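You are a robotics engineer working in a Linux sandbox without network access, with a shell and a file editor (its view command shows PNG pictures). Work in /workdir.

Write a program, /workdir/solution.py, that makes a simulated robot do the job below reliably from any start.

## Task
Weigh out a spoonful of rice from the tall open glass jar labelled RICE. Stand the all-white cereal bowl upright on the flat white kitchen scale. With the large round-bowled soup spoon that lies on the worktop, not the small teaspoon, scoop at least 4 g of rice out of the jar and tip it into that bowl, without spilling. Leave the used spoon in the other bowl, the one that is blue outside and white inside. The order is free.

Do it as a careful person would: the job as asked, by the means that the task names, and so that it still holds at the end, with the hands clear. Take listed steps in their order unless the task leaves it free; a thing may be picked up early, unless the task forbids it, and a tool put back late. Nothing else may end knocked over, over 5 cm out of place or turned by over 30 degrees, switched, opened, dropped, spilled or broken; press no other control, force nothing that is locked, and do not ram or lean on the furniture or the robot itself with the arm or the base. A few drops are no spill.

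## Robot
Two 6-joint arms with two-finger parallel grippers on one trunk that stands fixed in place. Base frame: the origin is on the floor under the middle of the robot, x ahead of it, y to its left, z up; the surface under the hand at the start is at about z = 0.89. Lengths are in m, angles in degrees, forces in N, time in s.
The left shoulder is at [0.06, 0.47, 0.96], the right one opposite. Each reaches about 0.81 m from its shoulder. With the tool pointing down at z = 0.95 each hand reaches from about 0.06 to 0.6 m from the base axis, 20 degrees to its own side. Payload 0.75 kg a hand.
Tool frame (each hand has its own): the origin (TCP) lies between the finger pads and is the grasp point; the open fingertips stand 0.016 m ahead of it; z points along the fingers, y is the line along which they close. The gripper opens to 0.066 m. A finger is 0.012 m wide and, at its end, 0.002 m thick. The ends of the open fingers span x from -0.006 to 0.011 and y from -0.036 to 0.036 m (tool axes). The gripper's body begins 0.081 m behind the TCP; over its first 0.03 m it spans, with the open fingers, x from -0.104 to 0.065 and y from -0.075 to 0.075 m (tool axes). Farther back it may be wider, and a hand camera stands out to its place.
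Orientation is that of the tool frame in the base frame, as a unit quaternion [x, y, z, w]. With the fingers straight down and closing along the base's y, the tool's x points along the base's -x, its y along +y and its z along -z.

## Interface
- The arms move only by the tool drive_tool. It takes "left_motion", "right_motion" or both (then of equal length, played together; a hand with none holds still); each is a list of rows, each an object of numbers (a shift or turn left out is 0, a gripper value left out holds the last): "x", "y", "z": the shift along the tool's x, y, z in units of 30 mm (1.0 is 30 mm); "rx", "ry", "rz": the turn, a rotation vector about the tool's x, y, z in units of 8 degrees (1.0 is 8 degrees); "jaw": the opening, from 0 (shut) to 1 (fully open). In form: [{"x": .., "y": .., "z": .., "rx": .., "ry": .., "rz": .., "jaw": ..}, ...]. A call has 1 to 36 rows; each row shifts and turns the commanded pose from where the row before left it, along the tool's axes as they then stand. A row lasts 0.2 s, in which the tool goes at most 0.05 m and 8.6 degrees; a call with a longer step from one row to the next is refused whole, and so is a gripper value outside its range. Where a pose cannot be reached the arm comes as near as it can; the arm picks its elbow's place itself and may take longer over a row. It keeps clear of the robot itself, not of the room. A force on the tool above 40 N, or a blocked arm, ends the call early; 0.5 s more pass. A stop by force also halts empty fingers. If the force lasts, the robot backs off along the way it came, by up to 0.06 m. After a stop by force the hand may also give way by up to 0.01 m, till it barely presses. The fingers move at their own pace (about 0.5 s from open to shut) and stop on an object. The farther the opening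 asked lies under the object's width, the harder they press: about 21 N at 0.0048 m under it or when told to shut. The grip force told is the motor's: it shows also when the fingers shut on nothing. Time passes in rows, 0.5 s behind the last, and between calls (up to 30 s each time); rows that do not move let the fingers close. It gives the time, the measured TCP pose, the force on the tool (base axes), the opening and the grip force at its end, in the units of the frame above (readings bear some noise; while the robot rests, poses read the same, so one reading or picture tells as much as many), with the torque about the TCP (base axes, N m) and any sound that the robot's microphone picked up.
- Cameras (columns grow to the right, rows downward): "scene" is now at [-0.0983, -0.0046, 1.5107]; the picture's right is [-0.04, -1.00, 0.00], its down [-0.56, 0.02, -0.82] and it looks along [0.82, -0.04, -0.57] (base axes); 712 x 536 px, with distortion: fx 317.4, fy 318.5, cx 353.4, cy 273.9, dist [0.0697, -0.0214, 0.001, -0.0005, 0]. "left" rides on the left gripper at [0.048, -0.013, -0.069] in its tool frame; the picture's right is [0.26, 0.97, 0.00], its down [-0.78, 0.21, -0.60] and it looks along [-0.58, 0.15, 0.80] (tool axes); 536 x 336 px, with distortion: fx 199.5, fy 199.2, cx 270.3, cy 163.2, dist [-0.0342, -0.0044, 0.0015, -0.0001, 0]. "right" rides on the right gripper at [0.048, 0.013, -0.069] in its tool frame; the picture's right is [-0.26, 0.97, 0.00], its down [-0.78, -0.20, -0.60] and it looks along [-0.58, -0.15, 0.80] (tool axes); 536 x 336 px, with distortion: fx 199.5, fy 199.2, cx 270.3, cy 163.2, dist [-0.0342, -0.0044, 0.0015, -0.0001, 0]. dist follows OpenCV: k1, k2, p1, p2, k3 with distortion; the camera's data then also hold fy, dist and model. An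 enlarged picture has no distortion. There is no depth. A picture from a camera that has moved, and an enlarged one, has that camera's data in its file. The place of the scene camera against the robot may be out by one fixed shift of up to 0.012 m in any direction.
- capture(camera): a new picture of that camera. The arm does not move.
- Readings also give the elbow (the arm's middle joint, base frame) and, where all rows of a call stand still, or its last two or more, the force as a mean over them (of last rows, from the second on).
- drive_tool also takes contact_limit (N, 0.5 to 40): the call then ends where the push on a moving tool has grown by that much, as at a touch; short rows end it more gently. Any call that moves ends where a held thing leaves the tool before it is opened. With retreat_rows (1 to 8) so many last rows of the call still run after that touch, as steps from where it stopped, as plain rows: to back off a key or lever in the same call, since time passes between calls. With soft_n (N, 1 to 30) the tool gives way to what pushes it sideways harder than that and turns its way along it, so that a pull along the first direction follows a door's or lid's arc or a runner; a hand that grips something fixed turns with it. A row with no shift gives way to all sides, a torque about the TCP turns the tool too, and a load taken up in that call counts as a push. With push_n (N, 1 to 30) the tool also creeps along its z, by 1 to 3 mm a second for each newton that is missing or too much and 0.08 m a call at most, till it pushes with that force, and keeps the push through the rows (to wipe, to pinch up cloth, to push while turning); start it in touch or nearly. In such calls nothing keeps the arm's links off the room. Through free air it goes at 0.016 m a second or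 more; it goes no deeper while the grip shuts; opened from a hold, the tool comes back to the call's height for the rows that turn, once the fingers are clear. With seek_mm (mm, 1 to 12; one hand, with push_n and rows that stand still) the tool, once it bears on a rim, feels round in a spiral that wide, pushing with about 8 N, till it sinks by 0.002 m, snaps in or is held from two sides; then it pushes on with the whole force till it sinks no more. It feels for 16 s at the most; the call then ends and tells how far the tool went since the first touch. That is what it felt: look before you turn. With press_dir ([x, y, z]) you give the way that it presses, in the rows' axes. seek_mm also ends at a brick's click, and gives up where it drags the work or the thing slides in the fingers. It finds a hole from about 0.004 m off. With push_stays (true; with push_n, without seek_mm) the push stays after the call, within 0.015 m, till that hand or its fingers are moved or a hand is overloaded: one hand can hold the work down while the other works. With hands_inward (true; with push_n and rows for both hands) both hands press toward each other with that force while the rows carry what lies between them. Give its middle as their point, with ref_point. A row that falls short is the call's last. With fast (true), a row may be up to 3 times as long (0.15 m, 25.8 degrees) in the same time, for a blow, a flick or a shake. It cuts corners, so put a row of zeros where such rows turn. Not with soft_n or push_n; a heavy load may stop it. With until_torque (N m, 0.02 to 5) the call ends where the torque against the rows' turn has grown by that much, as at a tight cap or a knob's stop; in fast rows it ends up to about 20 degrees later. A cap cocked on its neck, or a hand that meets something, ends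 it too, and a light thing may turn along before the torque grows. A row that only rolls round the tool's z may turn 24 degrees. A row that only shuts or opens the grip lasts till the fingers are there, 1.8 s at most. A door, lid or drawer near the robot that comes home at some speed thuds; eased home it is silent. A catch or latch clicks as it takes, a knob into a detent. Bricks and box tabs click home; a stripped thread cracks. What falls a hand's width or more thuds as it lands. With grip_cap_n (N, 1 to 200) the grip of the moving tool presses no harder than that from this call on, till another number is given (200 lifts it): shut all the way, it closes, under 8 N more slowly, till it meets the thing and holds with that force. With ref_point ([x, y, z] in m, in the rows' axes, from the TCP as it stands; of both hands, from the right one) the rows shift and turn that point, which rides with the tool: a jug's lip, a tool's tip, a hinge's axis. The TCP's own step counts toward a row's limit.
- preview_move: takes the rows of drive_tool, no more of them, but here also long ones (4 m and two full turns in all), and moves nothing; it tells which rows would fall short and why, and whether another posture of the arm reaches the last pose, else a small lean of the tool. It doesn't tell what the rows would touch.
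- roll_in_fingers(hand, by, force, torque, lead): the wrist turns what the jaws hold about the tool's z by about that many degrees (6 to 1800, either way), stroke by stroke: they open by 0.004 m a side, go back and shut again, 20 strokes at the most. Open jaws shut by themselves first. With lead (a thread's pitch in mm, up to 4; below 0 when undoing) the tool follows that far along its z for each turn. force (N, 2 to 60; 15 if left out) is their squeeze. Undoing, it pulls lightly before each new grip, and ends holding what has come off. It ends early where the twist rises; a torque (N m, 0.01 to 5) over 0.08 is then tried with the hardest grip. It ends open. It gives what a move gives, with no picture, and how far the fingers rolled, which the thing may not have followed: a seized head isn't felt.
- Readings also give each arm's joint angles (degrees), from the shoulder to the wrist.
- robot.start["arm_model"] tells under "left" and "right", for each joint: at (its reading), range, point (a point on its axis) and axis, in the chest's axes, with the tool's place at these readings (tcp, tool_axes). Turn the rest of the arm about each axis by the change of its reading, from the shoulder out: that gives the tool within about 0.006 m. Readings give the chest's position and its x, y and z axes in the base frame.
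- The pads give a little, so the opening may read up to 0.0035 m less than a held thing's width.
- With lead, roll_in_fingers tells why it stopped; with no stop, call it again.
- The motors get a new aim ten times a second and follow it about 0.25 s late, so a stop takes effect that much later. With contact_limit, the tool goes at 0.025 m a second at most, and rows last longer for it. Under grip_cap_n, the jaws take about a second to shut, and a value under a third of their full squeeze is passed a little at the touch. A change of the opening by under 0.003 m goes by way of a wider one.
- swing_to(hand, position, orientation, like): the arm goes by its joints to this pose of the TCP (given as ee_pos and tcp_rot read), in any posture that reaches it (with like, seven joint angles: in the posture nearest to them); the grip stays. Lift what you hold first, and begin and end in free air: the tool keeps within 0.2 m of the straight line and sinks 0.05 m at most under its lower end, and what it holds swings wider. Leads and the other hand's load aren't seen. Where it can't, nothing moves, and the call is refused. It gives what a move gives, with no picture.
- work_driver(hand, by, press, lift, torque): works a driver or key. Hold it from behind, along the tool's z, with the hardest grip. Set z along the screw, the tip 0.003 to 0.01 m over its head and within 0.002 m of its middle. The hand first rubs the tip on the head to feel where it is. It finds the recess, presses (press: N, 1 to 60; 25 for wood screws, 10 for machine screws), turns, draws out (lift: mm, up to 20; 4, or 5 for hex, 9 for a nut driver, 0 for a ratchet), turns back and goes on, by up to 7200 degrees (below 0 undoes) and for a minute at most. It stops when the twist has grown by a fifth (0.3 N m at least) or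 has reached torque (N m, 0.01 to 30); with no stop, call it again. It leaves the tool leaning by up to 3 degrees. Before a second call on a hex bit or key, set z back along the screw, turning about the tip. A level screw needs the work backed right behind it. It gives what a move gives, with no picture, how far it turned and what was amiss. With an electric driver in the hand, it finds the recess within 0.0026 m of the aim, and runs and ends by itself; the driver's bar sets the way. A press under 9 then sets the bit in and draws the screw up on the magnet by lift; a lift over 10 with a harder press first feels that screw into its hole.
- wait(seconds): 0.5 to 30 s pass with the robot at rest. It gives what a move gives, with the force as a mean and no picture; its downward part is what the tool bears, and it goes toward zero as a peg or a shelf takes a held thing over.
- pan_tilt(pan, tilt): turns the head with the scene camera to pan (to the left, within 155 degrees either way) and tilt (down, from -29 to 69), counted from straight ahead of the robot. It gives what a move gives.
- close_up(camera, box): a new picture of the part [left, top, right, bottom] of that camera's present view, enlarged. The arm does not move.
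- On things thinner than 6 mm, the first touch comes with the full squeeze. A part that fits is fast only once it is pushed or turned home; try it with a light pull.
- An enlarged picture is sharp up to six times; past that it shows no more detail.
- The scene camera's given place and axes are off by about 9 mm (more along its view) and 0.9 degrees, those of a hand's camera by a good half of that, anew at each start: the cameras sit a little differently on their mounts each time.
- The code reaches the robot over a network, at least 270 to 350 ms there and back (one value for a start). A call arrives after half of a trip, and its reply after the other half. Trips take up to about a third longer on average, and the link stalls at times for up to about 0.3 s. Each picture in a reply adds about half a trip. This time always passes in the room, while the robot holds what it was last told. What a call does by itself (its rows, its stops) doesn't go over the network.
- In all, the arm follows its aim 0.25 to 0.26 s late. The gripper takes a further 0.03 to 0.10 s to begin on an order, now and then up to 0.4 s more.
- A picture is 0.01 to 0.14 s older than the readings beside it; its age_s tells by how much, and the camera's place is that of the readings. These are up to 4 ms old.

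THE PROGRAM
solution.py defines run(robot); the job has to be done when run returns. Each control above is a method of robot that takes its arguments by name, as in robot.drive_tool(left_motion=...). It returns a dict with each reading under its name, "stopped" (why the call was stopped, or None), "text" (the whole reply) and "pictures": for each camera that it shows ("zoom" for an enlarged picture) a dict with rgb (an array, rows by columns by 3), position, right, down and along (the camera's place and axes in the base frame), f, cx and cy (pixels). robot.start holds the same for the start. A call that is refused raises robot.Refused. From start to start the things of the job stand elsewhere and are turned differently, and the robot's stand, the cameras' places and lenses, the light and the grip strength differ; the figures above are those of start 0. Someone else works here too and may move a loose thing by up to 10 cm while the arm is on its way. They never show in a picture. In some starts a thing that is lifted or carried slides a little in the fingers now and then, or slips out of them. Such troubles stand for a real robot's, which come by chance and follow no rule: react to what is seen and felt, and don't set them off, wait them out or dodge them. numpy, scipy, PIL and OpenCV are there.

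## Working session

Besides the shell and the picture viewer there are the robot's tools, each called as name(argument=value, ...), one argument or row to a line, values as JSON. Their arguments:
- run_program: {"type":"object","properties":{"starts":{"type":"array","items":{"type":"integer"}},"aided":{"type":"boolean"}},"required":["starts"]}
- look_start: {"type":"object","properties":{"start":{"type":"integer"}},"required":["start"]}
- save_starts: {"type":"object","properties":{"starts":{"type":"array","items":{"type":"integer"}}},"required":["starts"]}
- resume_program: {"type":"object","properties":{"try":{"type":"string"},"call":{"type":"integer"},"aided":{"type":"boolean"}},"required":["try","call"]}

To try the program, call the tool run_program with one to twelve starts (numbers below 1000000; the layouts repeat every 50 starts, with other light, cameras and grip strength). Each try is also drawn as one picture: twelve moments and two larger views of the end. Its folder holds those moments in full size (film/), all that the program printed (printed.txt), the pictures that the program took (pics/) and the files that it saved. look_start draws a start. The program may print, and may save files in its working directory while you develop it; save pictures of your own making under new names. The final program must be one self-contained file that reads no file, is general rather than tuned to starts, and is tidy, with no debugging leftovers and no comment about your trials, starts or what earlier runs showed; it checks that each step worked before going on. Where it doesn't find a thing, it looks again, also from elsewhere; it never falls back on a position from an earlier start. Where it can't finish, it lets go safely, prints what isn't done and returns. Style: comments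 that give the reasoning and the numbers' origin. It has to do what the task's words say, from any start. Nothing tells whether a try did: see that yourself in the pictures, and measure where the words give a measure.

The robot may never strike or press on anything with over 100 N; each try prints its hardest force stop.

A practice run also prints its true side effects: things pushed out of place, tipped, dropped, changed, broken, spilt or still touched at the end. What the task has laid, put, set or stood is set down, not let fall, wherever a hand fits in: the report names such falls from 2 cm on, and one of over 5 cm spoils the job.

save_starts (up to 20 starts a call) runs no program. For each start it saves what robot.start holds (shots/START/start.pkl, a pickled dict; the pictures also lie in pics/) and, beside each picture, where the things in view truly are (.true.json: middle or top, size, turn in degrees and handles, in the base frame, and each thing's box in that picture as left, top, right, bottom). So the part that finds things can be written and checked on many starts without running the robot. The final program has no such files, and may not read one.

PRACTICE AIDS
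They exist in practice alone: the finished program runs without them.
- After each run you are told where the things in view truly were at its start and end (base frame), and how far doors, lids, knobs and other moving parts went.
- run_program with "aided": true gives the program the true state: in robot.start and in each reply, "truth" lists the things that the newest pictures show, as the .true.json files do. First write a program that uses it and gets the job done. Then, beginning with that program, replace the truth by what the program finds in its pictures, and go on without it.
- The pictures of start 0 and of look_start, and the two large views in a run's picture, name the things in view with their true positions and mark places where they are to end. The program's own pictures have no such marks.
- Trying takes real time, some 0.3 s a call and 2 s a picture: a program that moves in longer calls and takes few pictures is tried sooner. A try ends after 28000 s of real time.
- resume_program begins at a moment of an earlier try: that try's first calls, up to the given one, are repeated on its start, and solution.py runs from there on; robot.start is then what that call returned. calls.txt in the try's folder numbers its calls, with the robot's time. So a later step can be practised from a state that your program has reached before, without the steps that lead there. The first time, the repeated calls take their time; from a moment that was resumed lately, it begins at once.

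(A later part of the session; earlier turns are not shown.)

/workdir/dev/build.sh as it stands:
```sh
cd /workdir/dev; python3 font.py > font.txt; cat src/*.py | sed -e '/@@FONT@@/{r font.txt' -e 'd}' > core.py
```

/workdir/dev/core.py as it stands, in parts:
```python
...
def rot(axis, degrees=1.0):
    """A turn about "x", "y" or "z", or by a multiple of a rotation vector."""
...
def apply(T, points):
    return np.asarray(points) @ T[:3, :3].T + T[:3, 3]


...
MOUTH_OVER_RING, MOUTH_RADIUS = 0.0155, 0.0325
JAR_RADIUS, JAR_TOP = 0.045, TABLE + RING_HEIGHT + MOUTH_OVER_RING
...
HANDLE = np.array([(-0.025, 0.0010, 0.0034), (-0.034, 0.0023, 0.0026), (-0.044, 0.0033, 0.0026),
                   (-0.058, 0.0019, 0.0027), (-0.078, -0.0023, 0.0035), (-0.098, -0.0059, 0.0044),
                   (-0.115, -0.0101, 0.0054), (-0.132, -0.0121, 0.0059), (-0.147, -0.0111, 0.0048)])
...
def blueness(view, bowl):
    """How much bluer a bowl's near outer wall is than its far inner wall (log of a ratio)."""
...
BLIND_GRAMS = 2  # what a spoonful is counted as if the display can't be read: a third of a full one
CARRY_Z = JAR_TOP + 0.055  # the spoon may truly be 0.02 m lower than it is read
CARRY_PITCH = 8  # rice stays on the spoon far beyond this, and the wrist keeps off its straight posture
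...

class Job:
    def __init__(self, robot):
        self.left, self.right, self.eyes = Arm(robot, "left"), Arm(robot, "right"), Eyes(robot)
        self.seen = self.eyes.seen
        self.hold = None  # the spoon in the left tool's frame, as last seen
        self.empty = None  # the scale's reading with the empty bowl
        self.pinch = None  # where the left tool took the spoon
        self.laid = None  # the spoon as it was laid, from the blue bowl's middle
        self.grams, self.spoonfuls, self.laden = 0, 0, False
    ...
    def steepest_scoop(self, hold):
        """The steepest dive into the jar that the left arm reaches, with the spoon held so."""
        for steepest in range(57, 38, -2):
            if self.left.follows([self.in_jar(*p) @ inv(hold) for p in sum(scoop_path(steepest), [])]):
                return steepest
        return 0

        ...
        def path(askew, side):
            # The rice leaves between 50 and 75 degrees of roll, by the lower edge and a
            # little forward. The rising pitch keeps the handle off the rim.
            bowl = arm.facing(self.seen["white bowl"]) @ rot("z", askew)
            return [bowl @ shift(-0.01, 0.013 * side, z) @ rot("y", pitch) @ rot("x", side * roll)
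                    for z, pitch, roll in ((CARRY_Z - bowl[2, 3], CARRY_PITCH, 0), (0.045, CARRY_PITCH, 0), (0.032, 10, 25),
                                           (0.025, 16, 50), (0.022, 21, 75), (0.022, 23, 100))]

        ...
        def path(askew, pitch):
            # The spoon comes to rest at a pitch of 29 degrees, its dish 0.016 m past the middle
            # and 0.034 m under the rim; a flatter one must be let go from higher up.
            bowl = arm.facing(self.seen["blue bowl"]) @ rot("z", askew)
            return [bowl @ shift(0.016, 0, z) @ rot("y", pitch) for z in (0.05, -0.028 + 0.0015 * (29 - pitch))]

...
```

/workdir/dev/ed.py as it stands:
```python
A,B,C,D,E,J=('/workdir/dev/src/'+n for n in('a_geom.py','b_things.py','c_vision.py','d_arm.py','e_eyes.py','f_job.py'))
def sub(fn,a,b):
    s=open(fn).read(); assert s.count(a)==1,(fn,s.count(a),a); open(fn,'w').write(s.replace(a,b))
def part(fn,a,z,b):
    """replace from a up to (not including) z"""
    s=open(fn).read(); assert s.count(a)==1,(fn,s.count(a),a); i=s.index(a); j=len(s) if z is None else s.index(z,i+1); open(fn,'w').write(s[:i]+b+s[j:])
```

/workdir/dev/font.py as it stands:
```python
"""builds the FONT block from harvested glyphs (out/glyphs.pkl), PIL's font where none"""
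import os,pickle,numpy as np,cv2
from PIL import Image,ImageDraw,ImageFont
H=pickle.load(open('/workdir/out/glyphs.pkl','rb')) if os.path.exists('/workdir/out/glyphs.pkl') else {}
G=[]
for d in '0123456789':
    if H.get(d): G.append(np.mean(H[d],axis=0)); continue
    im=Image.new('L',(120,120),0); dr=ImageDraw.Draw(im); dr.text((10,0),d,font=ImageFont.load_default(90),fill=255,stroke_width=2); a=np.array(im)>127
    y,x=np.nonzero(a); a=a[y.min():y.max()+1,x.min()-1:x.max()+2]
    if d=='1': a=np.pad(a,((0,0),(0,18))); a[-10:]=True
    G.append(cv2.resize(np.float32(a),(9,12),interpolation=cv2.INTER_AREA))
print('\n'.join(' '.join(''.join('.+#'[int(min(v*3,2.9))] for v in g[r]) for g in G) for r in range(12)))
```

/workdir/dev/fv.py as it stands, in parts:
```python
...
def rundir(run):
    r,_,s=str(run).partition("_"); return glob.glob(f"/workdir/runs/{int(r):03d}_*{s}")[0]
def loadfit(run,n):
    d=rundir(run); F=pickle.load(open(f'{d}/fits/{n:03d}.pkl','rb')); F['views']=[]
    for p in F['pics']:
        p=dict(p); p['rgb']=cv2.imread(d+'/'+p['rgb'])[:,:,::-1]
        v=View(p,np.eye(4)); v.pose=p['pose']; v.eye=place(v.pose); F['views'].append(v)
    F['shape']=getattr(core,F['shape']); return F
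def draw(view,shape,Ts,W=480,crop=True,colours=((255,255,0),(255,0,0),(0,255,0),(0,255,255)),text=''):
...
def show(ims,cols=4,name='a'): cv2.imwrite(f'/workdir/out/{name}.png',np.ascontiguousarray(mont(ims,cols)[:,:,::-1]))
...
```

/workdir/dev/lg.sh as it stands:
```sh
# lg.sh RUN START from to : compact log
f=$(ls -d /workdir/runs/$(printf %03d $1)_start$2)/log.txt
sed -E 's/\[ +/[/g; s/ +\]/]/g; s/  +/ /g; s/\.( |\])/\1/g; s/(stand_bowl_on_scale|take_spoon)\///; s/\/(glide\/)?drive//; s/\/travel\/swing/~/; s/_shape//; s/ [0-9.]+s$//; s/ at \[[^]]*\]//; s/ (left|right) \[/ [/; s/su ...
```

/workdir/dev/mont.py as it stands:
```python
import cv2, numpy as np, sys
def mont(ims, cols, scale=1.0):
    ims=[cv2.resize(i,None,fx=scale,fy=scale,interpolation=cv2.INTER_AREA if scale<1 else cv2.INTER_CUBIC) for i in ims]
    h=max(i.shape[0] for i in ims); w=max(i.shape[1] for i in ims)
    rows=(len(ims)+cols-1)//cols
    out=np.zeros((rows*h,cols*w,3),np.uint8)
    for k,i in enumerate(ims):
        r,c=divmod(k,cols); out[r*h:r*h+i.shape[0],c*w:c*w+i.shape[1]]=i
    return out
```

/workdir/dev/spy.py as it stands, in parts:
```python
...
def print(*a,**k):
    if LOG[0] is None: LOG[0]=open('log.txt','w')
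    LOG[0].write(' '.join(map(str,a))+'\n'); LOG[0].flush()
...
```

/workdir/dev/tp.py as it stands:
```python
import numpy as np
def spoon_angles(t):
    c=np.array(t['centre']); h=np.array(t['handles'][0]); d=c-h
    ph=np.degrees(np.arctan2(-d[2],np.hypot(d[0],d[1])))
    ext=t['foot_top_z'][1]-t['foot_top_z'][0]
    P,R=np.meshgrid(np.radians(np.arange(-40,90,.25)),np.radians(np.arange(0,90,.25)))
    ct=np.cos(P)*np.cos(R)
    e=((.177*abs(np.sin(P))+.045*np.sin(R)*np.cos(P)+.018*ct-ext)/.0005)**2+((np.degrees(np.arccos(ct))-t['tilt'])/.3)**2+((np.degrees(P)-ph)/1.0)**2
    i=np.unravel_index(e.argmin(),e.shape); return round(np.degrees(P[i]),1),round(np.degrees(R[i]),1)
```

resume_program(
  try="021_start106",
  call=62,
  aided=true,
)

```text
start 106: the program ran to its end; ended at 217 s after 62 calls; force stops 0; side effects: cutlery tray soup spoon8 is still touched; picture: runs/022_start106/film.png
truly, at the start (base frame, m): cereal bowl middle [0.547, -0.277, 0.921], turned 166.0 degrees; kitchen scale pan top [0.378, -0.02, 0.908], turned -90.0 degrees; soup spoon middle [0.395, 0.34, 0.899], turned -82.0 degrees; rice jar middle [0.356, 0.167, 0.969], turned 111.0 degrees; cereal bowl middle [0.577, 0.23, 0.921], turned -20.0 degrees; kitchen scale middle [0.36, -0.02, 0.899], turned -90.0 degrees; kitchen scale tare button middle [0.274, -0.075, 0.909], slid to -0.0 (shut 0.0, open 0.002); over-door hook middle [0.277, -0.778, 0.826], turned -90.0 degrees; tea towel loop middle [0.272, -0.778, 0.797], turned -90.0 degrees
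truly, at the end (base frame, m): cereal bowl middle [0.375, -0.024, 0.939], turned -170.0 degrees; kitchen scale pan top [0.378, -0.02, 0.908], turned -90.0 degrees; soup spoon middle [0.369, 0.528, 1.149], turned 10.0 degrees; rice jar middle [0.356, 0.167, 0.969], turned 111.0 degrees; cereal bowl middle [0.577, 0.23, 0.921], turned -20.0 degrees; kitchen scale tare button middle [0.274, -0.075, 0.909], slid to -0.0 (shut 0.0, open 0.002); cotton glove middle [0.735, -0.284, 1.342]; mug middle [0.61, 0.602, 0.937], turned -90.0 degrees; palm scrubber middle [0.736, -0.182, 1.36], turned -150.0 degrees; wooden spatula middle [0.745, -0.145, 1.285], turned -38.0 degrees; rubber glove middle [0.74, -0.399, 1.285]; palm scrubber middle [0.754, -0.213, 1.352], turned -150.0 degrees; kitchen scale middle [0.36, -0.02, 0.899], turned -90.0 degrees; rubber glove middle [0.762, -0.386, 1.285]; cotton glove middle [0.767, -0.28, 1.342]; wide turner middle [0.746, -0.094, 1.32], turned -38.0 degrees
truly, parts that move: kitchen scale tare button slides from 0 (shut) to 2 (open) mm: -0 at the start, -0 to -0 on the way, -0 at the end; sesame mill head turns from 0 (shut) to 360 (open) degrees: -0 at the start, -0 to -0 on the way, -0 at the end; cutlery drawer slides from 0 (shut) to 420 (open) mm: 0 at the start, 0 to 0 on the way, 0 at the end; cloth drawer slides from 0 (shut) to 420 (open) mm: 0 at the start, 0 to 0 on the way, 0 at the end
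variant staged=True
grams 254
start true f,y,d [ 0.2 -1.5 21.1] pitch 54 handle room 15.3 tip r 14.5 d 40.5 jar [356. 167.]
plan 8.0 48.1 54 true f,y,d [12.9  1.9 42. ] pitch 50 handle room 7.3 tip r 28.4 d 60.3 jar [356. 167.]
plan 17.0 62.6 57 true f,y,d [22.  -2.2 54.8] pitch 51 handle room 4.3 tip r 37.3 d 73.4 jar [357. 166.]
plan 19.0 47.7 48 true f,y,d [22.5 -0.9 53.2] pitch 48 handle room 1.5 tip r 38.7 d 70.9 jar [356. 167.]
plan 18.0 34.2 38 true f,y,d [16.5 -0.4 32.7] pitch 38 handle room 4.7 tip r 35.5 d 47.4 jar [356. 167.]
plan 12.0 26.0 33 true f,y,d [ 9.7  0.6 24.9] pitch 34 handle room 4.4 tip r 29.7 d 38.2 jar [356. 167.]
plan 5.0 14.0 27 true f,y,d [ 1.8  1.1 12.9] pitch 27 handle room 5.3 tip r 23.3 d 23.7 jar [356. 167.]
plan 0.0 -3.0 20 true f,y,d [-2.1  1.7 -3.1] pitch 20 handle room 13.4 tip r 20.6 d 5.2 jar [356. 167.]
plan 0.0 -30.0 12 true f,y,d [ -2.6   1.5 -27.9] pitch 14 handle room 34.2 tip r 20.8 d -22.1 jar [356. 167.]
grams 258
```

```bash
cd /workdir/dev; cat > st.py <<'E'
import sys,glob,cv2,numpy as np
from fv import rundir,show
ims=[]
for r in sys.argv[2:]:
    for f in sorted(glob.glob(rundir(r)+'/stage_*.png')):
        im=cv2.imread(f)[:,:,::-1]; h,w=im.shape[:2]; ims.append(cv2.resize(im[h//5:,w//2-2*h//5:w//2+2*h//5],(300,300),interpolation=cv2.INTER_AREA))
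show(ims,int(sys.argv[1]))
E
python3 st.py 5 22; python3 -c "import mujoco" ; sh lg.sh 22 106 | grep "scoop/glide\|scoop \[\|glide" | head -12
```

```text
 [27] t=159 glide [293 227 1144] q[50 -11 87 -6 91 4] F[-6.8 10 -12] gap 9.0 
 [30] t=162 glide [294 224 1142] q[48 -11 87 -3 90 3] F[9.4 -11 11] gap 9.0 
 [31] t=164 glide [296 229 1143] q[48 -12 88 -4 90 3] F[10 -12 10] gap 9.0 
 [32] t=165 glide [293 227 1143] q[48 -12 88 -4 90 4] F[9.3 -9 8.1] gap 9.0 
 [54] t=193 glide [289 55 1124] q[72 2 84 -29 65 41] F[-3.7 16 -11] gap 9.1 
```

View /workdir/out/a.png

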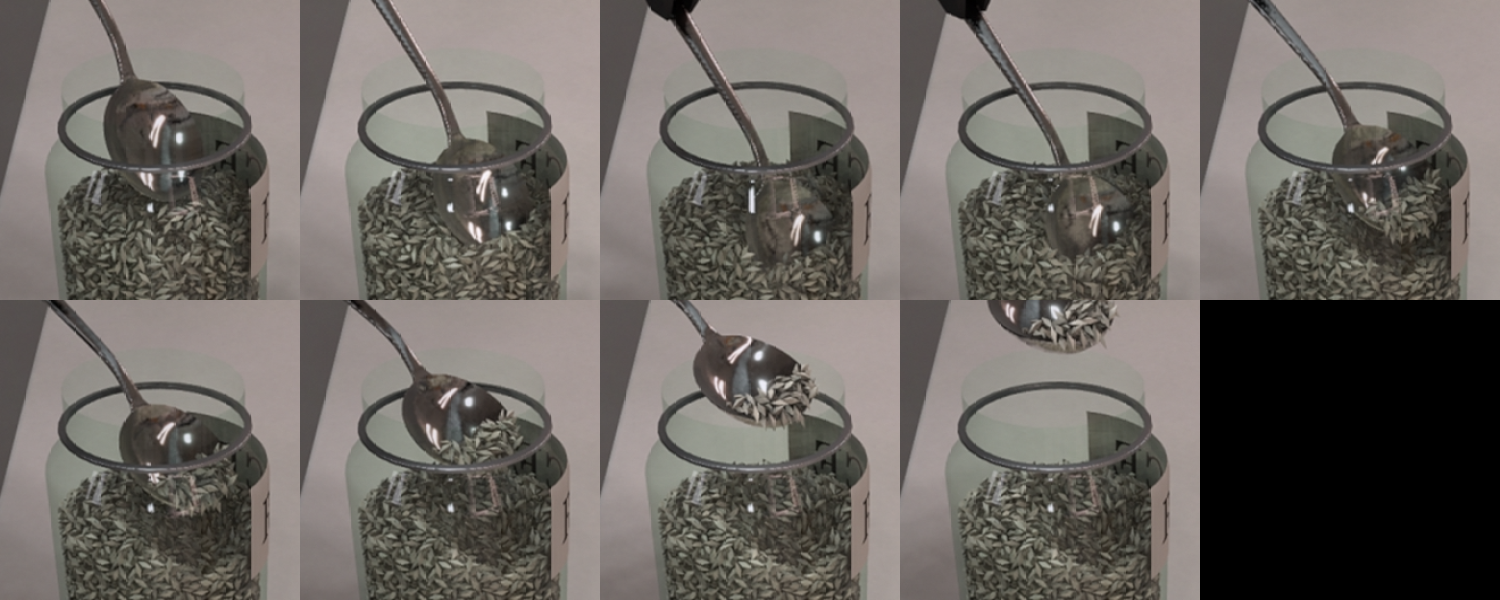

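```bash
cd /workdir/dev; python3 - <<'E'
from ed import *
sub(J,"for steepest in range(57, 38, -2):","for steepest in range(STEEPEST, 38, -2):")
sub(J,"CARRY_Z = JAR_TOP","STEEPEST = 57\nCARRY_Z = JAR_TOP")
E
sh build.sh; cat > vars.py <<'E'
import core,numpy as np
from core import *
def make(f0=-0.011,cap=0.064,top=57,room=.004):
    core.STEEPEST=top
    def scoop_path(steepest):
        def deepest(forward, pitch):
            slope = np.radians(pitch - 10)
            return min(cap,((MOUTH_RADIUS + forward) * np.sin(slope) + 0.0105 - room) / np.cos(slope))
        down = [(-0.006, 0.003, steepest - 10), (f0, 0.018, steepest)]
        end=min(steepest,57)
        push = 0.016 + (57 - end) * 0.0002
        rest = [(s, deepest(s, p), p) for s, p in ((f0, steepest), (0.003, steepest), (push, end), (0.018, (end + 38) / 2), (0.018, 38), (0.012, 33))]
        return down, rest + [(0.005, 0.014, 27), (0, -0.003, 20), (0, -0.03, CARRY_PITCH + 4)]
    core.scoop_path=scoop_path
E
printf "staged=True; import vars; vars.make()\nstaged=True; import vars; vars.make(top=67)\nstaged=True; import vars; vars.make(top=47)" > queue
```

```text
(no output)
```

resume_program(
  try="021_start106",
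  call=62,
  aided=true,
)

```text
start 106: the program ran to its end; ended at 211 s after 62 calls; force stops 0; side effects: cutlery tray soup spoon8 is still touched; picture: runs/023_start106/film.png
truly, at the start (base frame, m): cereal bowl middle [0.547, -0.277, 0.921], turned 166.0 degrees; kitchen scale pan top [0.378, -0.02, 0.908], turned -90.0 degrees; soup spoon middle [0.395, 0.34, 0.899], turned -82.0 degrees; rice jar middle [0.356, 0.167, 0.969], turned 111.0 degrees; cereal bowl middle [0.577, 0.23, 0.921], turned -20.0 degrees; kitchen scale middle [0.36, -0.02, 0.899], turned -90.0 degrees; kitchen scale tare button middle [0.274, -0.075, 0.909], slid to -0.0 (shut 0.0, open 0.002); over-door hook middle [0.277, -0.778, 0.826], turned -90.0 degrees; tea towel loop middle [0.272, -0.778, 0.797], turned -90.0 degrees
truly, at the end (base frame, m): cereal bowl middle [0.375, -0.024, 0.939], turned -170.0 degrees; kitchen scale pan top [0.378, -0.02, 0.908], turned -90.0 degrees; soup spoon middle [0.371, 0.522, 1.151], turned 14.0 degrees; rice jar middle [0.356, 0.167, 0.969], turned 111.0 degrees; cereal bowl middle [0.577, 0.23, 0.921], turned -20.0 degrees; kitchen scale tare button middle [0.274, -0.075, 0.909], slid to -0.0 (shut 0.0, open 0.002); cotton glove middle [0.735, -0.284, 1.342]; mug middle [0.61, 0.602, 0.937], turned -90.0 degrees; palm scrubber middle [0.736, -0.182, 1.36], turned -150.0 degrees; wooden spatula middle [0.745, -0.145, 1.285], turned -38.0 degrees; rubber glove middle [0.74, -0.399, 1.285]; palm scrubber middle [0.754, -0.213, 1.352], turned -150.0 degrees; kitchen scale middle [0.36, -0.02, 0.899], turned -90.0 degrees; rubber glove middle [0.762, -0.386, 1.285]; cotton glove middle [0.767, -0.28, 1.342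]; wide turner middle [0.746, -0.094, 1.32], turned -38.0 degrees
truly, parts that move: kitchen scale tare button slides from 0 (shut) to 2 (open) mm: -0 at the start, -0 to -0 on the way, -0 at the end; cutlery drawer slides from 0 (shut) to 420 (open) mm: 0 at the start, 0 to 0 on the way, 0 at the end
variant staged=True; import vars; vars.make()
grams 254
start true f,y,d [-11.1  -0.7  18.4] pitch 59 handle room 8.7 tip r 1.3 d 39.0 jar [356. 167.]
plan -11.0 32.6 57 true f,y,d [-8.6 -2.6 36.1] pitch 57 handle room 2.3 tip r 5.4 d 56.2 jar [356. 167.]
plan 3.0 47.6 57 true f,y,d [ 0.8 -1.  42.4] pitch 56 handle room 4.8 tip r 14.3 d 62.3 jar [356. 167.]
plan 16.0 61.5 57 true f,y,d [16.3  1.5 56.8] pitch 55 handle room 4.4 tip r 30.1 d 76.5 jar [356. 167.]
plan 18.0 46.9 48 true f,y,d [22.1  0.3 49.3] pitch 45 handle room 1.5 tip r 39.0 d 66.3 jar [356. 167.]
plan 18.0 34.2 38 true f,y,d [17.3 -2.2 33.7] pitch 38 handle room 4.1 tip r 36.3 d 48.4 jar [356. 167.]
plan 12.0 26.0 33 true f,y,d [10.3 -2.3 22.9] pitch 33 handle room 5.6 tip r 30.5 d 35.9 jar [356. 167.]
plan 5.0 14.0 27 true f,y,d [ 4.1  3.1 12.6] pitch 26 handle room 6.6 tip r 25.8 d 23.3 jar [356. 167.]
plan 0.0 -3.0 20 true f,y,d [-2.7  2.3 -4.5] pitch 20 handle room 14.2 tip r 20.2 d 3.6 jar [356. 167.]
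plan 0.0 -30.0 12 true f,y,d [ -2.4   1.2 -30.2] pitch 13 handle room 36.0 tip r 21.1 d -24.9 jar [356. 167.]
grams 267
```

resume_program(
  try="021_start106",
  call=62,
  aided=true,
)

```text
start 106: the program ran to its end; ended at 217 s after 64 calls; force stops 0; side effects: cutlery tray soup spoon8 is still touched; picture: runs/024_start106/film.png
truly, at the start (base frame, m): cereal bowl middle [0.547, -0.277, 0.921], turned 166.0 degrees; kitchen scale pan top [0.378, -0.02, 0.908], turned -90.0 degrees; soup spoon middle [0.395, 0.34, 0.899], turned -82.0 degrees; rice jar middle [0.356, 0.167, 0.969], turned 111.0 degrees; cereal bowl middle [0.577, 0.23, 0.921], turned -20.0 degrees; kitchen scale middle [0.36, -0.02, 0.899], turned -90.0 degrees; kitchen scale tare button middle [0.274, -0.075, 0.909], slid to -0.0 (shut 0.0, open 0.002); over-door hook middle [0.277, -0.778, 0.826], turned -90.0 degrees; tea towel loop middle [0.272, -0.778, 0.797], turned -90.0 degrees
truly, at the end (base frame, m): cereal bowl middle [0.375, -0.024, 0.939], turned -170.0 degrees; kitchen scale pan top [0.378, -0.02, 0.908], turned -90.0 degrees; soup spoon middle [0.381, 0.532, 1.143], turned 17.0 degrees; rice jar middle [0.356, 0.167, 0.969], turned 111.0 degrees; cereal bowl middle [0.577, 0.23, 0.921], turned -20.0 degrees; mug middle [0.61, 0.602, 0.937], turned -90.0 degrees; cotton glove middle [0.735, -0.284, 1.342]; kitchen scale tare button middle [0.274, -0.075, 0.909], slid to -0.0 (shut 0.0, open 0.002); palm scrubber middle [0.736, -0.182, 1.36], turned -150.0 degrees; wooden spatula middle [0.745, -0.145, 1.285], turned -38.0 degrees; rubber glove middle [0.74, -0.399, 1.285]; palm scrubber middle [0.754, -0.213, 1.352], turned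 -150.0 degrees; kitchen scale middle [0.36, -0.02, 0.899], turned -90.0 degrees; rubber glove middle [0.762, -0.386, 1.285]; cotton glove middle [0.767, -0.28, 1.342]; wide turner middle [0.746, -0.094, 1.32], turned -38.0 degrees
truly, parts that move: kitchen scale tare button slides from 0 (shut) to 2 (open) mm: -0 at the start, -0 to -0 on the way, -0 at the end; cutlery drawer slides from 0 (shut) to 420 (open) mm: 0 at the start, 0 to 0 on the way, 0 at the end
variant staged=True; import vars; vars.make(top=67)
grams 254
start true f,y,d [-14.1  -0.2  17.4] pitch 62 handle room 7.9 tip r 2.9 d 38.6 jar [356. 167.]
plan -11.0 36.9 61 true f,y,d [-9.4  1.6 39.7] pitch 61 handle room 2.7 tip r 2.9 d 60.6 jar [356. 167.]
plan 3.0 54.2 61 true f,y,d [ 2.9 -1.4 49.5] pitch 59 handle room 4.9 tip r 15.3 d 70.1 jar [356. 167.]
plan 16.0 61.5 57 true f,y,d [19.9 -0.2 62.4] pitch 56 handle room 4.2 tip r 33.4 d 82.3 jar [356. 167.]
plan 18.0 46.9 48 true f,y,d [18.3 -0.3 50.2] pitch 48 handle room 1.5 tip r 34.5 d 67.9 jar [356. 167.]
plan 18.0 34.2 38 true f,y,d [14.5  3.4 33.6] pitch 39 handle room 3.9 tip r 33.4 d 48.7 jar [356. 167.]
plan 12.0 26.0 33 true f,y,d [10.4  0.7 25.7] pitch 33 handle room 2.9 tip r 30.6 d 38.6 jar [356. 167.]
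plan 5.0 14.0 27 true f,y,d [ 2.4  1.5 15.9] pitch 29 handle room 4.4 tip r 23.5 d 27.5 jar [356. 167.]
plan 0.0 -3.0 20 true f,y,d [-1.7  2.6 -2. ] pitch 21 handle room 13.1 tip r 20.9 d 6.7 jar [356. 167.]
plan 0.0 -30.0 12 true f,y,d [ -3.2   3.  -27.7] pitch 13 handle room 33.6 tip r 20.6 d -22.2 jar [356. 167.]
grams 267
```

resume_program(
  try="021_start106",
  call=62,
  aided=true,
)

```text
start 106: the program ran to its end; ended at 212 s after 63 calls; force stops 0; side effects: cutlery tray soup spoon8 is still touched; picture: runs/025_start106/film.png
truly, at the start (base frame, m): cereal bowl middle [0.547, -0.277, 0.921], turned 166.0 degrees; kitchen scale pan top [0.378, -0.02, 0.908], turned -90.0 degrees; soup spoon middle [0.395, 0.34, 0.899], turned -82.0 degrees; rice jar middle [0.356, 0.167, 0.969], turned 111.0 degrees; cereal bowl middle [0.577, 0.23, 0.921], turned -20.0 degrees; kitchen scale middle [0.36, -0.02, 0.899], turned -90.0 degrees; kitchen scale tare button middle [0.274, -0.075, 0.909], slid to -0.0 (shut 0.0, open 0.002); over-door hook middle [0.277, -0.778, 0.826], turned -90.0 degrees; tea towel loop middle [0.272, -0.778, 0.797], turned -90.0 degrees
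truly, at the end (base frame, m): cereal bowl middle [0.375, -0.024, 0.939], turned -170.0 degrees; kitchen scale pan top [0.378, -0.02, 0.908], turned -90.0 degrees; soup spoon middle [0.371, 0.526, 1.151], turned 13.0 degrees; rice jar middle [0.356, 0.167, 0.969], turned 111.0 degrees; cereal bowl middle [0.577, 0.23, 0.921], turned -20.0 degrees; cotton glove middle [0.735, -0.284, 1.342]; kitchen scale tare button middle [0.274, -0.075, 0.909], slid to -0.0 (shut 0.0, open 0.002); mug middle [0.61, 0.602, 0.937], turned -90.0 degrees; palm scrubber middle [0.736, -0.182, 1.36], turned -150.0 degrees; wooden spatula middle [0.745, -0.145, 1.285], turned -38.0 degrees; rubber glove middle [0.74, -0.399, 1.285]; palm scrubber middle [0.754, -0.213, 1.352], turned -150.0 degrees; kitchen scale middle [0.36, -0.02, 0.899], turned -90.0 degrees; rubber glove middle [0.762, -0.386, 1.285]; cotton glove middle [0.767, -0.28, 1.342]; wide turner middle [0.746, -0.094, 1.32], turned -38.0 degrees
truly, parts that move: kitchen scale tare button slides from 0 (shut) to 2 (open) mm: -0 at the start, -0 to -0 on the way, -0 at the end; cutlery drawer slides from 0 (shut) to 420 (open) mm: 0 at the start, 0 to 0 on the way, 0 at the end
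variant staged=True; import vars; vars.make(top=47)
grams 254
start true f,y,d [-12.3  -2.4  14.4] pitch 48 handle room 5.1 tip r 4.4 d 32.2 jar [356. 167.]
plan -11.0 24.3 47 true f,y,d [-11.1  -1.9  24.6] pitch 48 handle room 0.4 tip r 5.3 d 42.4 jar [356. 167.]
plan 3.0 34.9 47 true f,y,d [ 1.3  0.9 33.2] pitch 48 handle room 4.2 tip r 17.5 d 50.9 jar [356. 167.]
plan 18.0 46.2 47 true f,y,d [18.  -0.9 46.4] pitch 48 handle room 4.7 tip r 34.2 d 64.2 jar [356. 167.]
plan 18.0 39.9 42 true f,y,d [20.3  0.6 45.1] pitch 44 handle room 2.3 tip r 37.6 d 61.7 jar [356. 167.]
plan 18.0 34.2 38 true f,y,d [18.7  0.1 29.6] pitch 36 handle room 7.1 tip r 38.0 d 43.8 jar [356. 167.]
plan 12.0 26.0 33 true f,y,d [12.8  2.3 22. ] pitch 32 handle room 6.6 tip r 33.4 d 34.7 jar [356. 167.]
plan 5.0 14.0 27 true f,y,d [ 4.1  1.2 10.6] pitch 26 handle room 8.2 tip r 25.6 d 21.3 jar [356. 167.]
plan 0.0 -3.0 20 true f,y,d [-1.   2.7 -5. ] pitch 21 handle room 16.1 tip r 21.7 d 3.7 jar [356. 167.]
plan 0.0 -30.0 12 true f,y,d [ -1.2   3.3 -32.4] pitch 14 handle room 38.7 tip r 22.6 d -26.8 jar [356. 167.]
grams 259
```

```bash
cd /workdir/dev; python3 - <<'E'
from ed import *
part(J,"def scoop_path(steepest):","class Job:",'''def scoop_path(steepest):
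    """The dish's way down into the jar and through the rice, as (forward, down from the mouth, pitch).

    The dish takes up only what its tip passes under, so it goes in at the near side
    and sweeps across, as deep as it can with the handle 4 mm off the mouth. The tip
    keeps as far off the wall, which widens under the neck.
    """
    def deepest(forward, pitch):
        handle = apply(rot("y", pitch), np.insert(HANDLE[:, :2], 1, 0, axis=1) - (0, 0, 0.0012 + 0.004))
        return np.interp(MOUTH_RADIUS + forward, -handle[:, 0], handle[:, 2])

    down = [(-0.006, 0, steepest - 10), (-0.009, 0.014, steepest)]
    sweep = [(s, deepest(s, p), p) for s, p in ((-0.009, steepest), (0.003, steepest), (0.017, steepest),
                                                (0.018, (steepest + 38) / 2), (0.017, 38), (0.011, 33))]
    return down, sweep + [(0.005, 0.013, 27), (0, -0.003, 20), (0, -0.03, CARRY_PITCH + 4)]


''')
sub(J,"STEEPEST = 57\n","STEEPEST = 53  # a dive at this pitch brings up about 9 g, one at 47 degrees 5 g\n")
E
sh build.sh; python3 -c "
from core import *
for s in (53,45): print(np.round(scoop_path(s)[1],4).tolist())"; cat > /workdir/solution.py <<'E'
import sys; sys.path.insert(0,'/workdir/dev')
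import spy
def run(robot): spy.run(robot)
E
(python3 mock.py $(seq 0 24) > /tmp/m1 & python3 mock.py $(seq 25 49) > /tmp/m2; wait; cat /tmp/m1 /tmp/m2 | sed "s/'lean', //g; s/ t [0-9]* calls [0-9]*//; s/pinches //" | grep -v "(46, 1), 53")
```

```text
[[-0.009, 0.0266, 53.0], [0.003, 0.0421, 53.0], [0.017, 0.0548, 53.0], [0.018, 0.044, 45.5], [0.017, 0.034, 38.0], [0.011, 0.0252, 33.0], [0.005, 0.013, 27.0], [0.0, -0.003, 20.0], [0.0, -0.03, 12.0]]
[[-0.009, 0.0185, 45.0], [0.003, 0.0323, 45.0], [0.017, 0.0427, 45.0], [0.018, 0.0387, 41.5], [0.017, 0.034, 38.0], [0.011, 0.0252, 33.0], [0.005, 0.013, 27.0], [0.0, -0.003, 20.0], [0.0, -0.03, 12.0]]
0 ok 2 [(0, 1), (52, 1), 47, (20, 1), (-10, 25)] minc 0.038 roll/row 3 minp 30 cpu 1
1 ok 1 [(46, 1), 51, (20, 1), (0, 29)] minc 0.06 roll/row 4 minp 47 cpu 1
15 ok 1 [(52, 1), 53, (30, 1), (0, 29)] minc 0.048 roll/row 4 minp 45 cpu 1
17 ok 1 [(34, 1), 51, (30, 1), (0, 29)] minc 0.044 roll/row 4 minp 17 cpu 1
23 ok 1 [(46, 1), 51, (10, 1), (-20, 25)] minc 0.051 roll/row 7 minp 18 cpu 2
27 ok 1 [(40, 1), 53, (30, 1), (0, 29)] minc 0.056 roll/row 5 minp 13 cpu 1
38 ok 1 [(46, 1), 51, (30, 1), (-10, 29)] minc 0.037 roll/row 4 minp 34 cpu 1
48 ok 1 [(34, 1), 51, (20, 1), (-20, 25)] minc 0.024 roll/row 5 minp 46 cpu 1
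```

run_program(
  starts=[100,104,114,127,139,148],
  aided=true,
)

```text
start 100: the program ran to its end; ended at 556 s after 343 calls; force stops 0; side effects: none; picture: runs/026_start100/film.png
truly, at the start (base frame, m): cereal bowl middle [0.524, -0.337, 0.921], turned 4.0 degrees; kitchen scale pan top [0.428, -0.17, 0.908], turned -90.0 degrees; soup spoon middle [0.484, 0.216, 0.899], turned -28.0 degrees; rice jar middle [0.408, 0.014, 0.969], turned 141.0 degrees; cereal bowl middle [0.593, 0.035, 0.921], turned 71.0 degrees; kitchen scale tare button middle [0.324, -0.225, 0.909], slid to -0.0 (shut 0.0, open 0.002); kitchen scale middle [0.41, -0.17, 0.899], turned -90.0 degrees; mug middle [0.66, 0.452, 0.937], turned -90.0 degrees; teaspoon middle [0.57, 0.7, 0.897], turned -90.0 degrees
truly, at the end (base frame, m): cereal bowl middle [0.428, -0.164, 0.939], turned 30.0 degrees; kitchen scale pan top [0.428, -0.17, 0.908], turned -90.0 degrees; soup spoon middle [0.488, 0.214, 0.899], turned -6.0 degrees; rice jar middle [0.408, 0.014, 0.969], turned 141.0 degrees; cereal bowl middle [0.593, 0.035, 0.921], turned 71.0 degrees; teaspoon middle [0.57, 0.7, 0.897], turned -90.0 degrees
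truly, parts that move: kitchen scale tare button slides from 0 (shut) to 2 (open) mm: -0 at the start, -0 to -0 on the way, -0 at the end; kettle switch turns from 0 (shut) to 14 (open) degrees: 0 at the start, 0 to 0 on the way, 0 at the end; cutlery drawer slides from 0 (shut) to 420 (open) mm: 0 at the start, 0 to 0 on the way, 0 at the end; cloth drawer slides from 0 (shut) to 420 (open) mm: 0 at the start, 0 to 0 on the way, 0 at the end
grams 254
Setback: the two cameras don't both see the jar and the bowls
Setback: a pose is out of the right arm's reach
grams 254
Setback: the two cameras don't both see the jar and the bowls
grams 254
Setback: the two cameras don't both see the jar and the bowls
Setback: a pose is out of the right arm's reach
grams 254
Setback: the two cameras don't both see the jar and the bowls
grams 254
Setback: the spoon is no longer where it was
Setback: a pose is out of the right arm's reach
Setback: a pose is out of the right arm's reach
grams 254
Setback: the spoon is no longer where it was
Not done: only 0 g of rice are in the white bowl.
Not done: the spoon doesn't lie in the blue bowl.

start 104: the program ran to its end; ended at 362 s after 191 calls; force stops 0; side effects: none; picture: runs/026_start104/film.png
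truly, at the start (base frame, m): cereal bowl middle [0.529, -0.287, 0.921], turned 93.0 degrees; kitchen scale pan top [0.428, -0.02, 0.908], turned -90.0 degrees; soup spoon middle [0.48, 0.35, 0.899], turned -90.0 degrees; rice jar middle [0.346, 0.192, 0.969], turned 175.0 degrees; cereal bowl middle [0.603, 0.221, 0.921], turned 86.0 degrees; kitchen scale middle [0.41, -0.02, 0.899], turned -90.0 degrees; kitchen scale tare button middle [0.324, -0.075, 0.909], slid to -0.0 (shut 0.0, open 0.002); over-door hook middle [0.327, -0.778, 0.826], turned -90.0 degrees; tea towel loop middle [0.322, -0.778, 0.797], turned -90.0 degrees
truly, at the end (base frame, m): cereal bowl middle [0.421, -0.015, 0.939], turned 125.0 degrees; kitchen scale pan top [0.428, -0.02, 0.908], turned -90.0 degrees; soup spoon middle [0.56, 0.241, 0.944], turned -21.0 degrees; rice jar middle [0.346, 0.192, 0.969], turned 175.0 degrees; cereal bowl middle [0.603, 0.221, 0.921], turned 86.0 degrees; over-door hook middle [0.327, -0.778, 0.826], turned -90.0 degrees; tea towel loop middle [0.322, -0.778, 0.797], turned -90.0 degrees
truly, parts that move: kitchen scale tare button slides from 0 (shut) to 2 (open) mm: -0 at the start, -0 to -0 on the way, -0 at the end; cutlery drawer slides from 0 (shut) to 420 (open) mm: 0 at the start, 0 to 0 on the way, 0 at the end; cloth drawer slides from 0 (shut) to 420 (open) mm: 0 at the start, 0 to 0 on the way, 0 at the end; kettle switch turns from 0 (shut) to 14 (open) degrees: 0 at the start, 0 to 0 on the way, 0 at the end
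Setback: the white bowl is no longer where it was
grams 254
Setback: the left hand lost its hold
grams 254
Setback: the spoon is no longer where it was
grams 254
grams 262

start 114: the program ran to its end; ended at 366 s after 197 calls; force stops 0; side effects: none; picture: runs/026_start114/film.png
truly, at the start (base frame, m): cereal bowl middle [0.389, -0.418, 0.921], turned 90.0 degrees; kitchen scale pan top [0.378, -0.07, 0.908], turned -90.0 degrees; soup spoon middle [0.357, 0.308, 0.899], turned -38.0 degrees; rice jar middle [0.36, 0.092, 0.969], turned 134.0 degrees; cereal bowl middle [0.594, 0.187, 0.921], turned 75.0 degrees; kitchen scale tare button middle [0.274, -0.125, 0.909], slid to -0.0 (shut 0.0, open 0.002); kitchen scale middle [0.36, -0.07, 0.899], turned -90.0 degrees
truly, at the end (base frame, m): cereal bowl middle [0.378, -0.07, 0.939], turned 120.0 degrees; kitchen scale pan top [0.378, -0.07, 0.908], turned -90.0 degrees; soup spoon middle [0.559, 0.225, 0.944], turned -43.0 degrees; rice jar middle [0.36, 0.092, 0.969], turned 134.0 degrees; cereal bowl middle [0.592, 0.189, 0.921], turned 73.0 degrees; teaspoon middle [0.52, 0.8, 0.897], turned -90.0 degrees; over-door hook middle [0.277, -0.828, 0.826], turned -90.0 degrees; mug middle [0.61, 0.552, 0.937], turned -90.0 degrees
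truly, parts that move: kitchen scale tare button slides from 0 (shut) to 2 (open) mm: -0 at the start, -0 to -0 on the way, -0 at the end; cutlery drawer slides from 0 (shut) to 420 (open) mm: 0 at the start, 0 to 0 on the way, 0 at the end; cloth drawer slides from 0 (shut) to 420 (open) mm: 0 at the start, 0 to 0 on the way, 0 at the end
Setback: the right hand lost its hold
grams 254
Setback: the spoon is no longer where it was
grams 254
Setback: the left hand lost its hold
grams 254
grams 260

start 127: the program ran to its end; ended at 413 s after 221 calls; force stops 0; side effects: none; picture: runs/026_start127/film.png
truly, at the start (base frame, m): cereal bowl middle [0.391, -0.382, 0.921], turned -118.0 degrees; kitchen scale pan top [0.378, -0.02, 0.908], turned -90.0 degrees; soup spoon middle [0.343, 0.32, 0.899], turned -35.0 degrees; rice jar middle [0.345, 0.165, 0.969], turned 27.0 degrees; cereal bowl middle [0.582, 0.239, 0.921], turned 166.0 degrees; kitchen scale tare button middle [0.274, -0.075, 0.909], slid to -0.0 (shut 0.0, open 0.002); kitchen scale middle [0.36, -0.02, 0.899], turned -90.0 degrees
truly, at the end (base frame, m): cereal bowl middle [0.388, 0.019, 0.939], turned -92.0 degrees; soup spoon middle [0.551, 0.285, 0.947], turned -56.0 degrees; rice jar middle [0.346, 0.163, 0.969], turned 27.0 degrees; cereal bowl middle [0.582, 0.236, 0.921], turned 161.0 degrees; over-door hook middle [0.277, -0.778, 0.826], turned -90.0 degrees; mug middle [0.61, 0.602, 0.937], turned -90.0 degrees; tea towel loop middle [0.272, -0.778, 0.797], turned -90.0 degrees; teaspoon middle [0.52, 0.85, 0.897], turned -90.0 degrees
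truly, parts that move: kitchen scale tare button slides from 0 (shut) to 2 (open) mm: -0 at the start, -0 to -0 on the way, -0 at the end; cutlery drawer slides from 0 (shut) to 420 (open) mm: 0 at the start, 0 to 0 on the way, 0 at the end; cloth drawer slides from 0 (shut) to 420 (open) mm: 0 at the start, 0 to 0 on the way, 0 at the end
Setback: the right hand lost its hold
grams 254
Setback: the spoon is no longer where it was
grams 254
Setback: the spoon is no longer where it was
grams 254
Setback: the spoon is no longer where it was
grams 254
grams 259

start 139: the program ran to its end; ended at 462 s after 250 calls; force stops 1, the hardest at 40 N; side effects: none; picture: runs/026_start139/film.png
truly, at the start (base frame, m): cereal bowl middle [0.475, -0.244, 0.921], turned 25.0 degrees; kitchen scale pan top [0.428, 0.03, 0.908], turned -90.0 degrees; soup spoon middle [0.403, 0.398, 0.899], turned 14.0 degrees; rice jar middle [0.37, 0.264, 0.969], turned 163.0 degrees; cereal bowl middle [0.614, 0.303, 0.921], turned -84.0 degrees; kitchen scale middle [0.41, 0.03, 0.899], turned -90.0 degrees; kitchen scale tare button middle [0.324, -0.025, 0.909], slid to -0.0 (shut 0.0, open 0.002); over-door hook middle [0.327, -0.728, 0.826], turned -90.0 degrees; tea towel loop middle [0.322, -0.728, 0.797], turned -90.0 degrees
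truly, at the end (base frame, m): cereal bowl middle [0.433, 0.019, 0.939], turned 47.0 degrees; kitchen scale pan top [0.428, 0.03, 0.908], turned -90.0 degrees; soup spoon middle [0.568, 0.316, 0.944], turned -15.0 degrees; rice jar middle [0.37, 0.264, 0.969], turned 163.0 degrees; cereal bowl middle [0.614, 0.303, 0.921], turned -84.0 degrees; over-door hook middle [0.327, -0.728, 0.826], turned -90.0 degrees; tea towel loop middle [0.322, -0.728, 0.797], turned -90.0 degrees
truly, parts that move: kitchen scale tare button slides from 0 (shut) to 2 (open) mm: -0 at the start, -0 to -0 on the way, -0 at the end; cutlery drawer slides from 0 (shut) to 420 (open) mm: 0 at the start, 0 to 0 on the way, 0 at the end; cloth drawer slides from 0 (shut) to 420 (open) mm: 0 at the start, 0 to 0 on the way, 0 at the end
grams 254
Setback: the left arm was stopped: stopped in row 1 (left hand): the force on the tool passed its limit at 40 N (the readings are from after the stop); the commanded pose is now the measured one
grams 254
Setback: the spoon is no longer where it was
grams 254
Setback: the spoon is no longer where it was
grams 254
Setback: the spoon is no longer where it was
grams 254
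grams 262

start 148: the program ran to its end; ended at 208 s after 104 calls; force stops 0; side effects: none; picture: runs/026_start148/film.png
truly, at the start (base frame, m): cereal bowl middle [0.391, -0.365, 0.921], turned 106.0 degrees; kitchen scale pan top [0.378, -0.02, 0.908], turned -90.0 degrees; soup spoon middle [0.43, 0.345, 0.899], turned -176.0 degrees; rice jar middle [0.294, 0.189, 0.969], turned 40.0 degrees; cereal bowl middle [0.453, 0.207, 0.921], turned 95.0 degrees; kitchen scale tare button middle [0.274, -0.075, 0.909], slid to -0.0 (shut 0.0, open 0.002); kitchen scale middle [0.36, -0.02, 0.899], turned -90.0 degrees
truly, at the end (base frame, m): cereal bowl middle [0.374, -0.022, 0.939], turned 142.0 degrees; kitchen scale pan top [0.378, -0.02, 0.908], turned -90.0 degrees; soup spoon middle [0.418, 0.248, 0.946], turned -51.0 degrees; rice jar middle [0.294, 0.189, 0.969], turned 40.0 degrees; cereal bowl middle [0.453, 0.207, 0.921], turned 95.0 degrees; over-door hook middle [0.277, -0.778, 0.826], turned -90.0 degrees; mug middle [0.61, 0.602, 0.937], turned -90.0 degrees
truly, parts that move: kitchen scale tare button slides from 0 (shut) to 2 (open) mm: -0 at the start, -0 to -0 on the way, -0 at the end; cutlery drawer slides from 0 (shut) to 420 (open) mm: 0 at the start, 0 to 0 on the way, 0 at the end; cloth drawer slides from 0 (shut) to 420 (open) mm: 0 at the start, 0 to 0 on the way, 0 at the end
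grams 254
grams 262
```

```bash
cd /workdir/dev; cat > lg2.sh <<'E'
# lg2.sh RUN START regex [max]
sh /workdir/dev/lg.sh $1 $2 | sed -E 's/(weigh_out_rice|choose_grip|survey|post_second_eye|must_see_hold|find_white_bowl)\///g; s/see_hold\/spoon_at/see/; s/\[.scene., .right.\]/SR/; s/\[.(s|r|l)[a-z]+.\]/\1/' | grep -E "$3" | head -${4:-60} | cut -c1-150
E
sh lg2.sh 26 100 "^F|>>" 62 | grep -v "find/search \(scale\|jar\)"
```

```text
F5 find/search bowl s 0.67 moved [47 -331 0] err [3.2 5.6 0] rot [0 0]
F6 find/search bowl s 0.66 moved [44 -334 0] err [0.1 3 0] rot [0 0]
F7 find/search bowl s 0.67 moved [47 -329 0] err [3.8 7.9 0] rot [0 0]
F8 find/search bowl s 0.68 moved [47 -331 0] err [3.3 5.4 0] rot [0 0]
F9 find/search bowl l 0.33 moved [58 107 0] err [-54 72 0] rot [0 0]
F10 find/search bowl l 0.66 moved [121 -3.5 0] err [8 -38 0] rot [0 0]
F11 find/search bowl l 0.84 moved [-20 20 19] err [-12 -17 19] rot [-3.1 -1.8]
F12 find/search bowl s 0.68 moved [47 -331 0] err [3.1 5.4 0] rot [0 0]
F13 find/search bowl s 0.78 moved [-9.7 4.5 8.9] err [-6.6 9.9 8.9] rot [1.4 -0.8]
F14 steer bowl r 0.65 moved [-10 -4.9 -10] err [-6.3 -0.5 -10] rot [2.9 0.6]
F15 steer bowl r 0.58 moved [0.6 0.6 0.3] err [-5.6 0.1 -9.9] rot [1 1]
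F16 search scale s 0.59 moved [-50 -162 0] err [1.5 7.3 0] rot [0 0 0.1]
F17 search scale s 0.77 moved [-7.1 1.8 7.9] err [-5.6 9.1 7.9] rot [0.5 0.6 0.1]
F18 stand_bowl_on_scale bowl r 0.56 moved [-3 -0.3 2.4] err [-3.9 -5.8 -8.2] rot [-1.1 0.4]
F19 find/search bowl s 0.61 moved [-29 -161 0] err [22 2.4 -18] rot [0 0]
F20 find/search bowl s 0.81 moved [-18 3.8 18] err [3.6 6.2 0.1] rot [-0.3 0.4]
F21 weigh/read_scale display s 0.94 moved [-5.3 0.6 6.9] err [-3.7 7.5 6.9] rot [0 0 -0.4]
>> grams 254
F22 find/search spoon s 0.69 moved [74 -103 0] err [4.3 10 0] rot [0 0 -1]
F23 find/search spoon s 0.79 moved [-15 -5.9 15] err [-11 4.4 15] rot [-1.3 -1.7 -0.6]
F24 turn_spoon/pinch_spoon/steer spoon l 0.73 moved [-0 -14 -1.1] err [5.3 -5.2 -1.1] rot [2.1 -6.1 -1.6]
F25 find/search spoon s 0.61 moved [83 -85 0] err [2.2 5.9 -0.7] rot [17 1.1 -2.1]
F26 find/search spoon s 0.70 moved [-0.3 -0.7 0.6] err [1.9 5.2 -0.1] rot [18 -0.6 -2.8]
F27 calibrate ring s 0.81 moved [-14 -0.7 13] err [-11 7.4 13] rot [0.6 -0.5]
F28 calibrate bowl s 0.82 moved [0.8 -0.1 -1] err [4.5 6.1 -1] rot [-0.5 0.4]
F29 calibrate bowl s 0.10 moved [24 21 -2.7] err [36 -20 -2.7] rot [-1.5 2]
F30 calibrate ring r 0.89 moved [-18 -14 1.9] err [-15 -6.2 1.9] rot [0.4 0.5]
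F31 calibrate bowl r 0.75 moved [-11 -3.1 -1.3] err [-7.9 3.1 -1.3] rot [0.5 0.8]
F32 calibrate bowl r 0.66 moved [-29 51 -1.5] err [-17 9 -1.5] rot [-0.6 1.2]
>> Setback: the two cameras don't both see the jar and the bowls
F37 find/search bowl s 0.62 moved [119 44 0] err [6.4 9.6 0] rot [0 0]
F38 find/search bowl s 0.59 moved [-32 -165 0] err [19 -1.9 -18] rot [0 0]
F39 find/search bowl s 0.60 moved [119 47 0] err [6.4 12 0] rot [0 0]
F40 find/search bowl s 0.61 moved [119 45 0] err [6.5 10 0] rot [0 0]
F41 find/search bowl l 0.39 moved [289 411 0] err [176 376 0] rot [0 0]
F42 find/search bowl l 0.73 moved [17 -30 -28] err [-23 13 -28] rot [2.7 -4.2]
F43 find/search bowl s 0.62 moved [119 45 0] err [6.8 10 0] rot [0 0]
F44 find/search bowl s 0.76 moved [-9.2 -2.6 7.2] err [-2.4 7.9 7.2] rot [1.2 -0.3]
>> Setback: a pose is out of the right arm's reach
F49 find/search bowl s 0.61 moved [119 45 0] err [6.9 10 0] rot [0 0]
F50 find/search bowl s 0.60 moved [-33 -165 0] err [18 -1.8 -18] rot [0 0]
F51 find/search bowl s 0.61 moved [119 45 0] err [6.8 10 0] rot [0 0]
F52 find/search bowl s 0.59 moved [119 46 0] err [6.3 11 0] rot [0 0]
F53 find/search bowl s 0.76 moved [-7.9 -3 6.4] err [-1.6 8.1 6.4] rot [1.1 -0.1]
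F54 find/search bowl l 0.40 moved [289 409 0] err [176 374 0] rot [0 0]
F55 find/search bowl l 0.75 moved [16 -29 -28] err [-24 13 -28] rot [2.1 -4.6]
F56 find/search bowl s 0.60 moved [119 46 0] err [6.5 11 0] rot [0 0]
F57 find/search bowl s 0.80 moved [-18 4.1 18] err [2.8 6.5 0.8] rot [-0.2 0.5]
F58 weigh/read_scale display s 0.94 moved [-5.3 0.4 5.5] err [-2.7 7 5.5] rot [0 0 -0.5]
>> grams 254
```

```bash
cd /workdir/dev; python3 - <<'E'
from fv import *
ims=[]
for n in (44,53,11,32,57,13):
    F=loadfit('26_100',n); v=F['views'][0]; T=F['res'][0][1]
    ims.append(draw(v,F['shape'],[T],400,colours=(),text=f'{n} blue {blueness(v,T):.2f}'))
show(ims,3)
E
```

```text
(no output)
```

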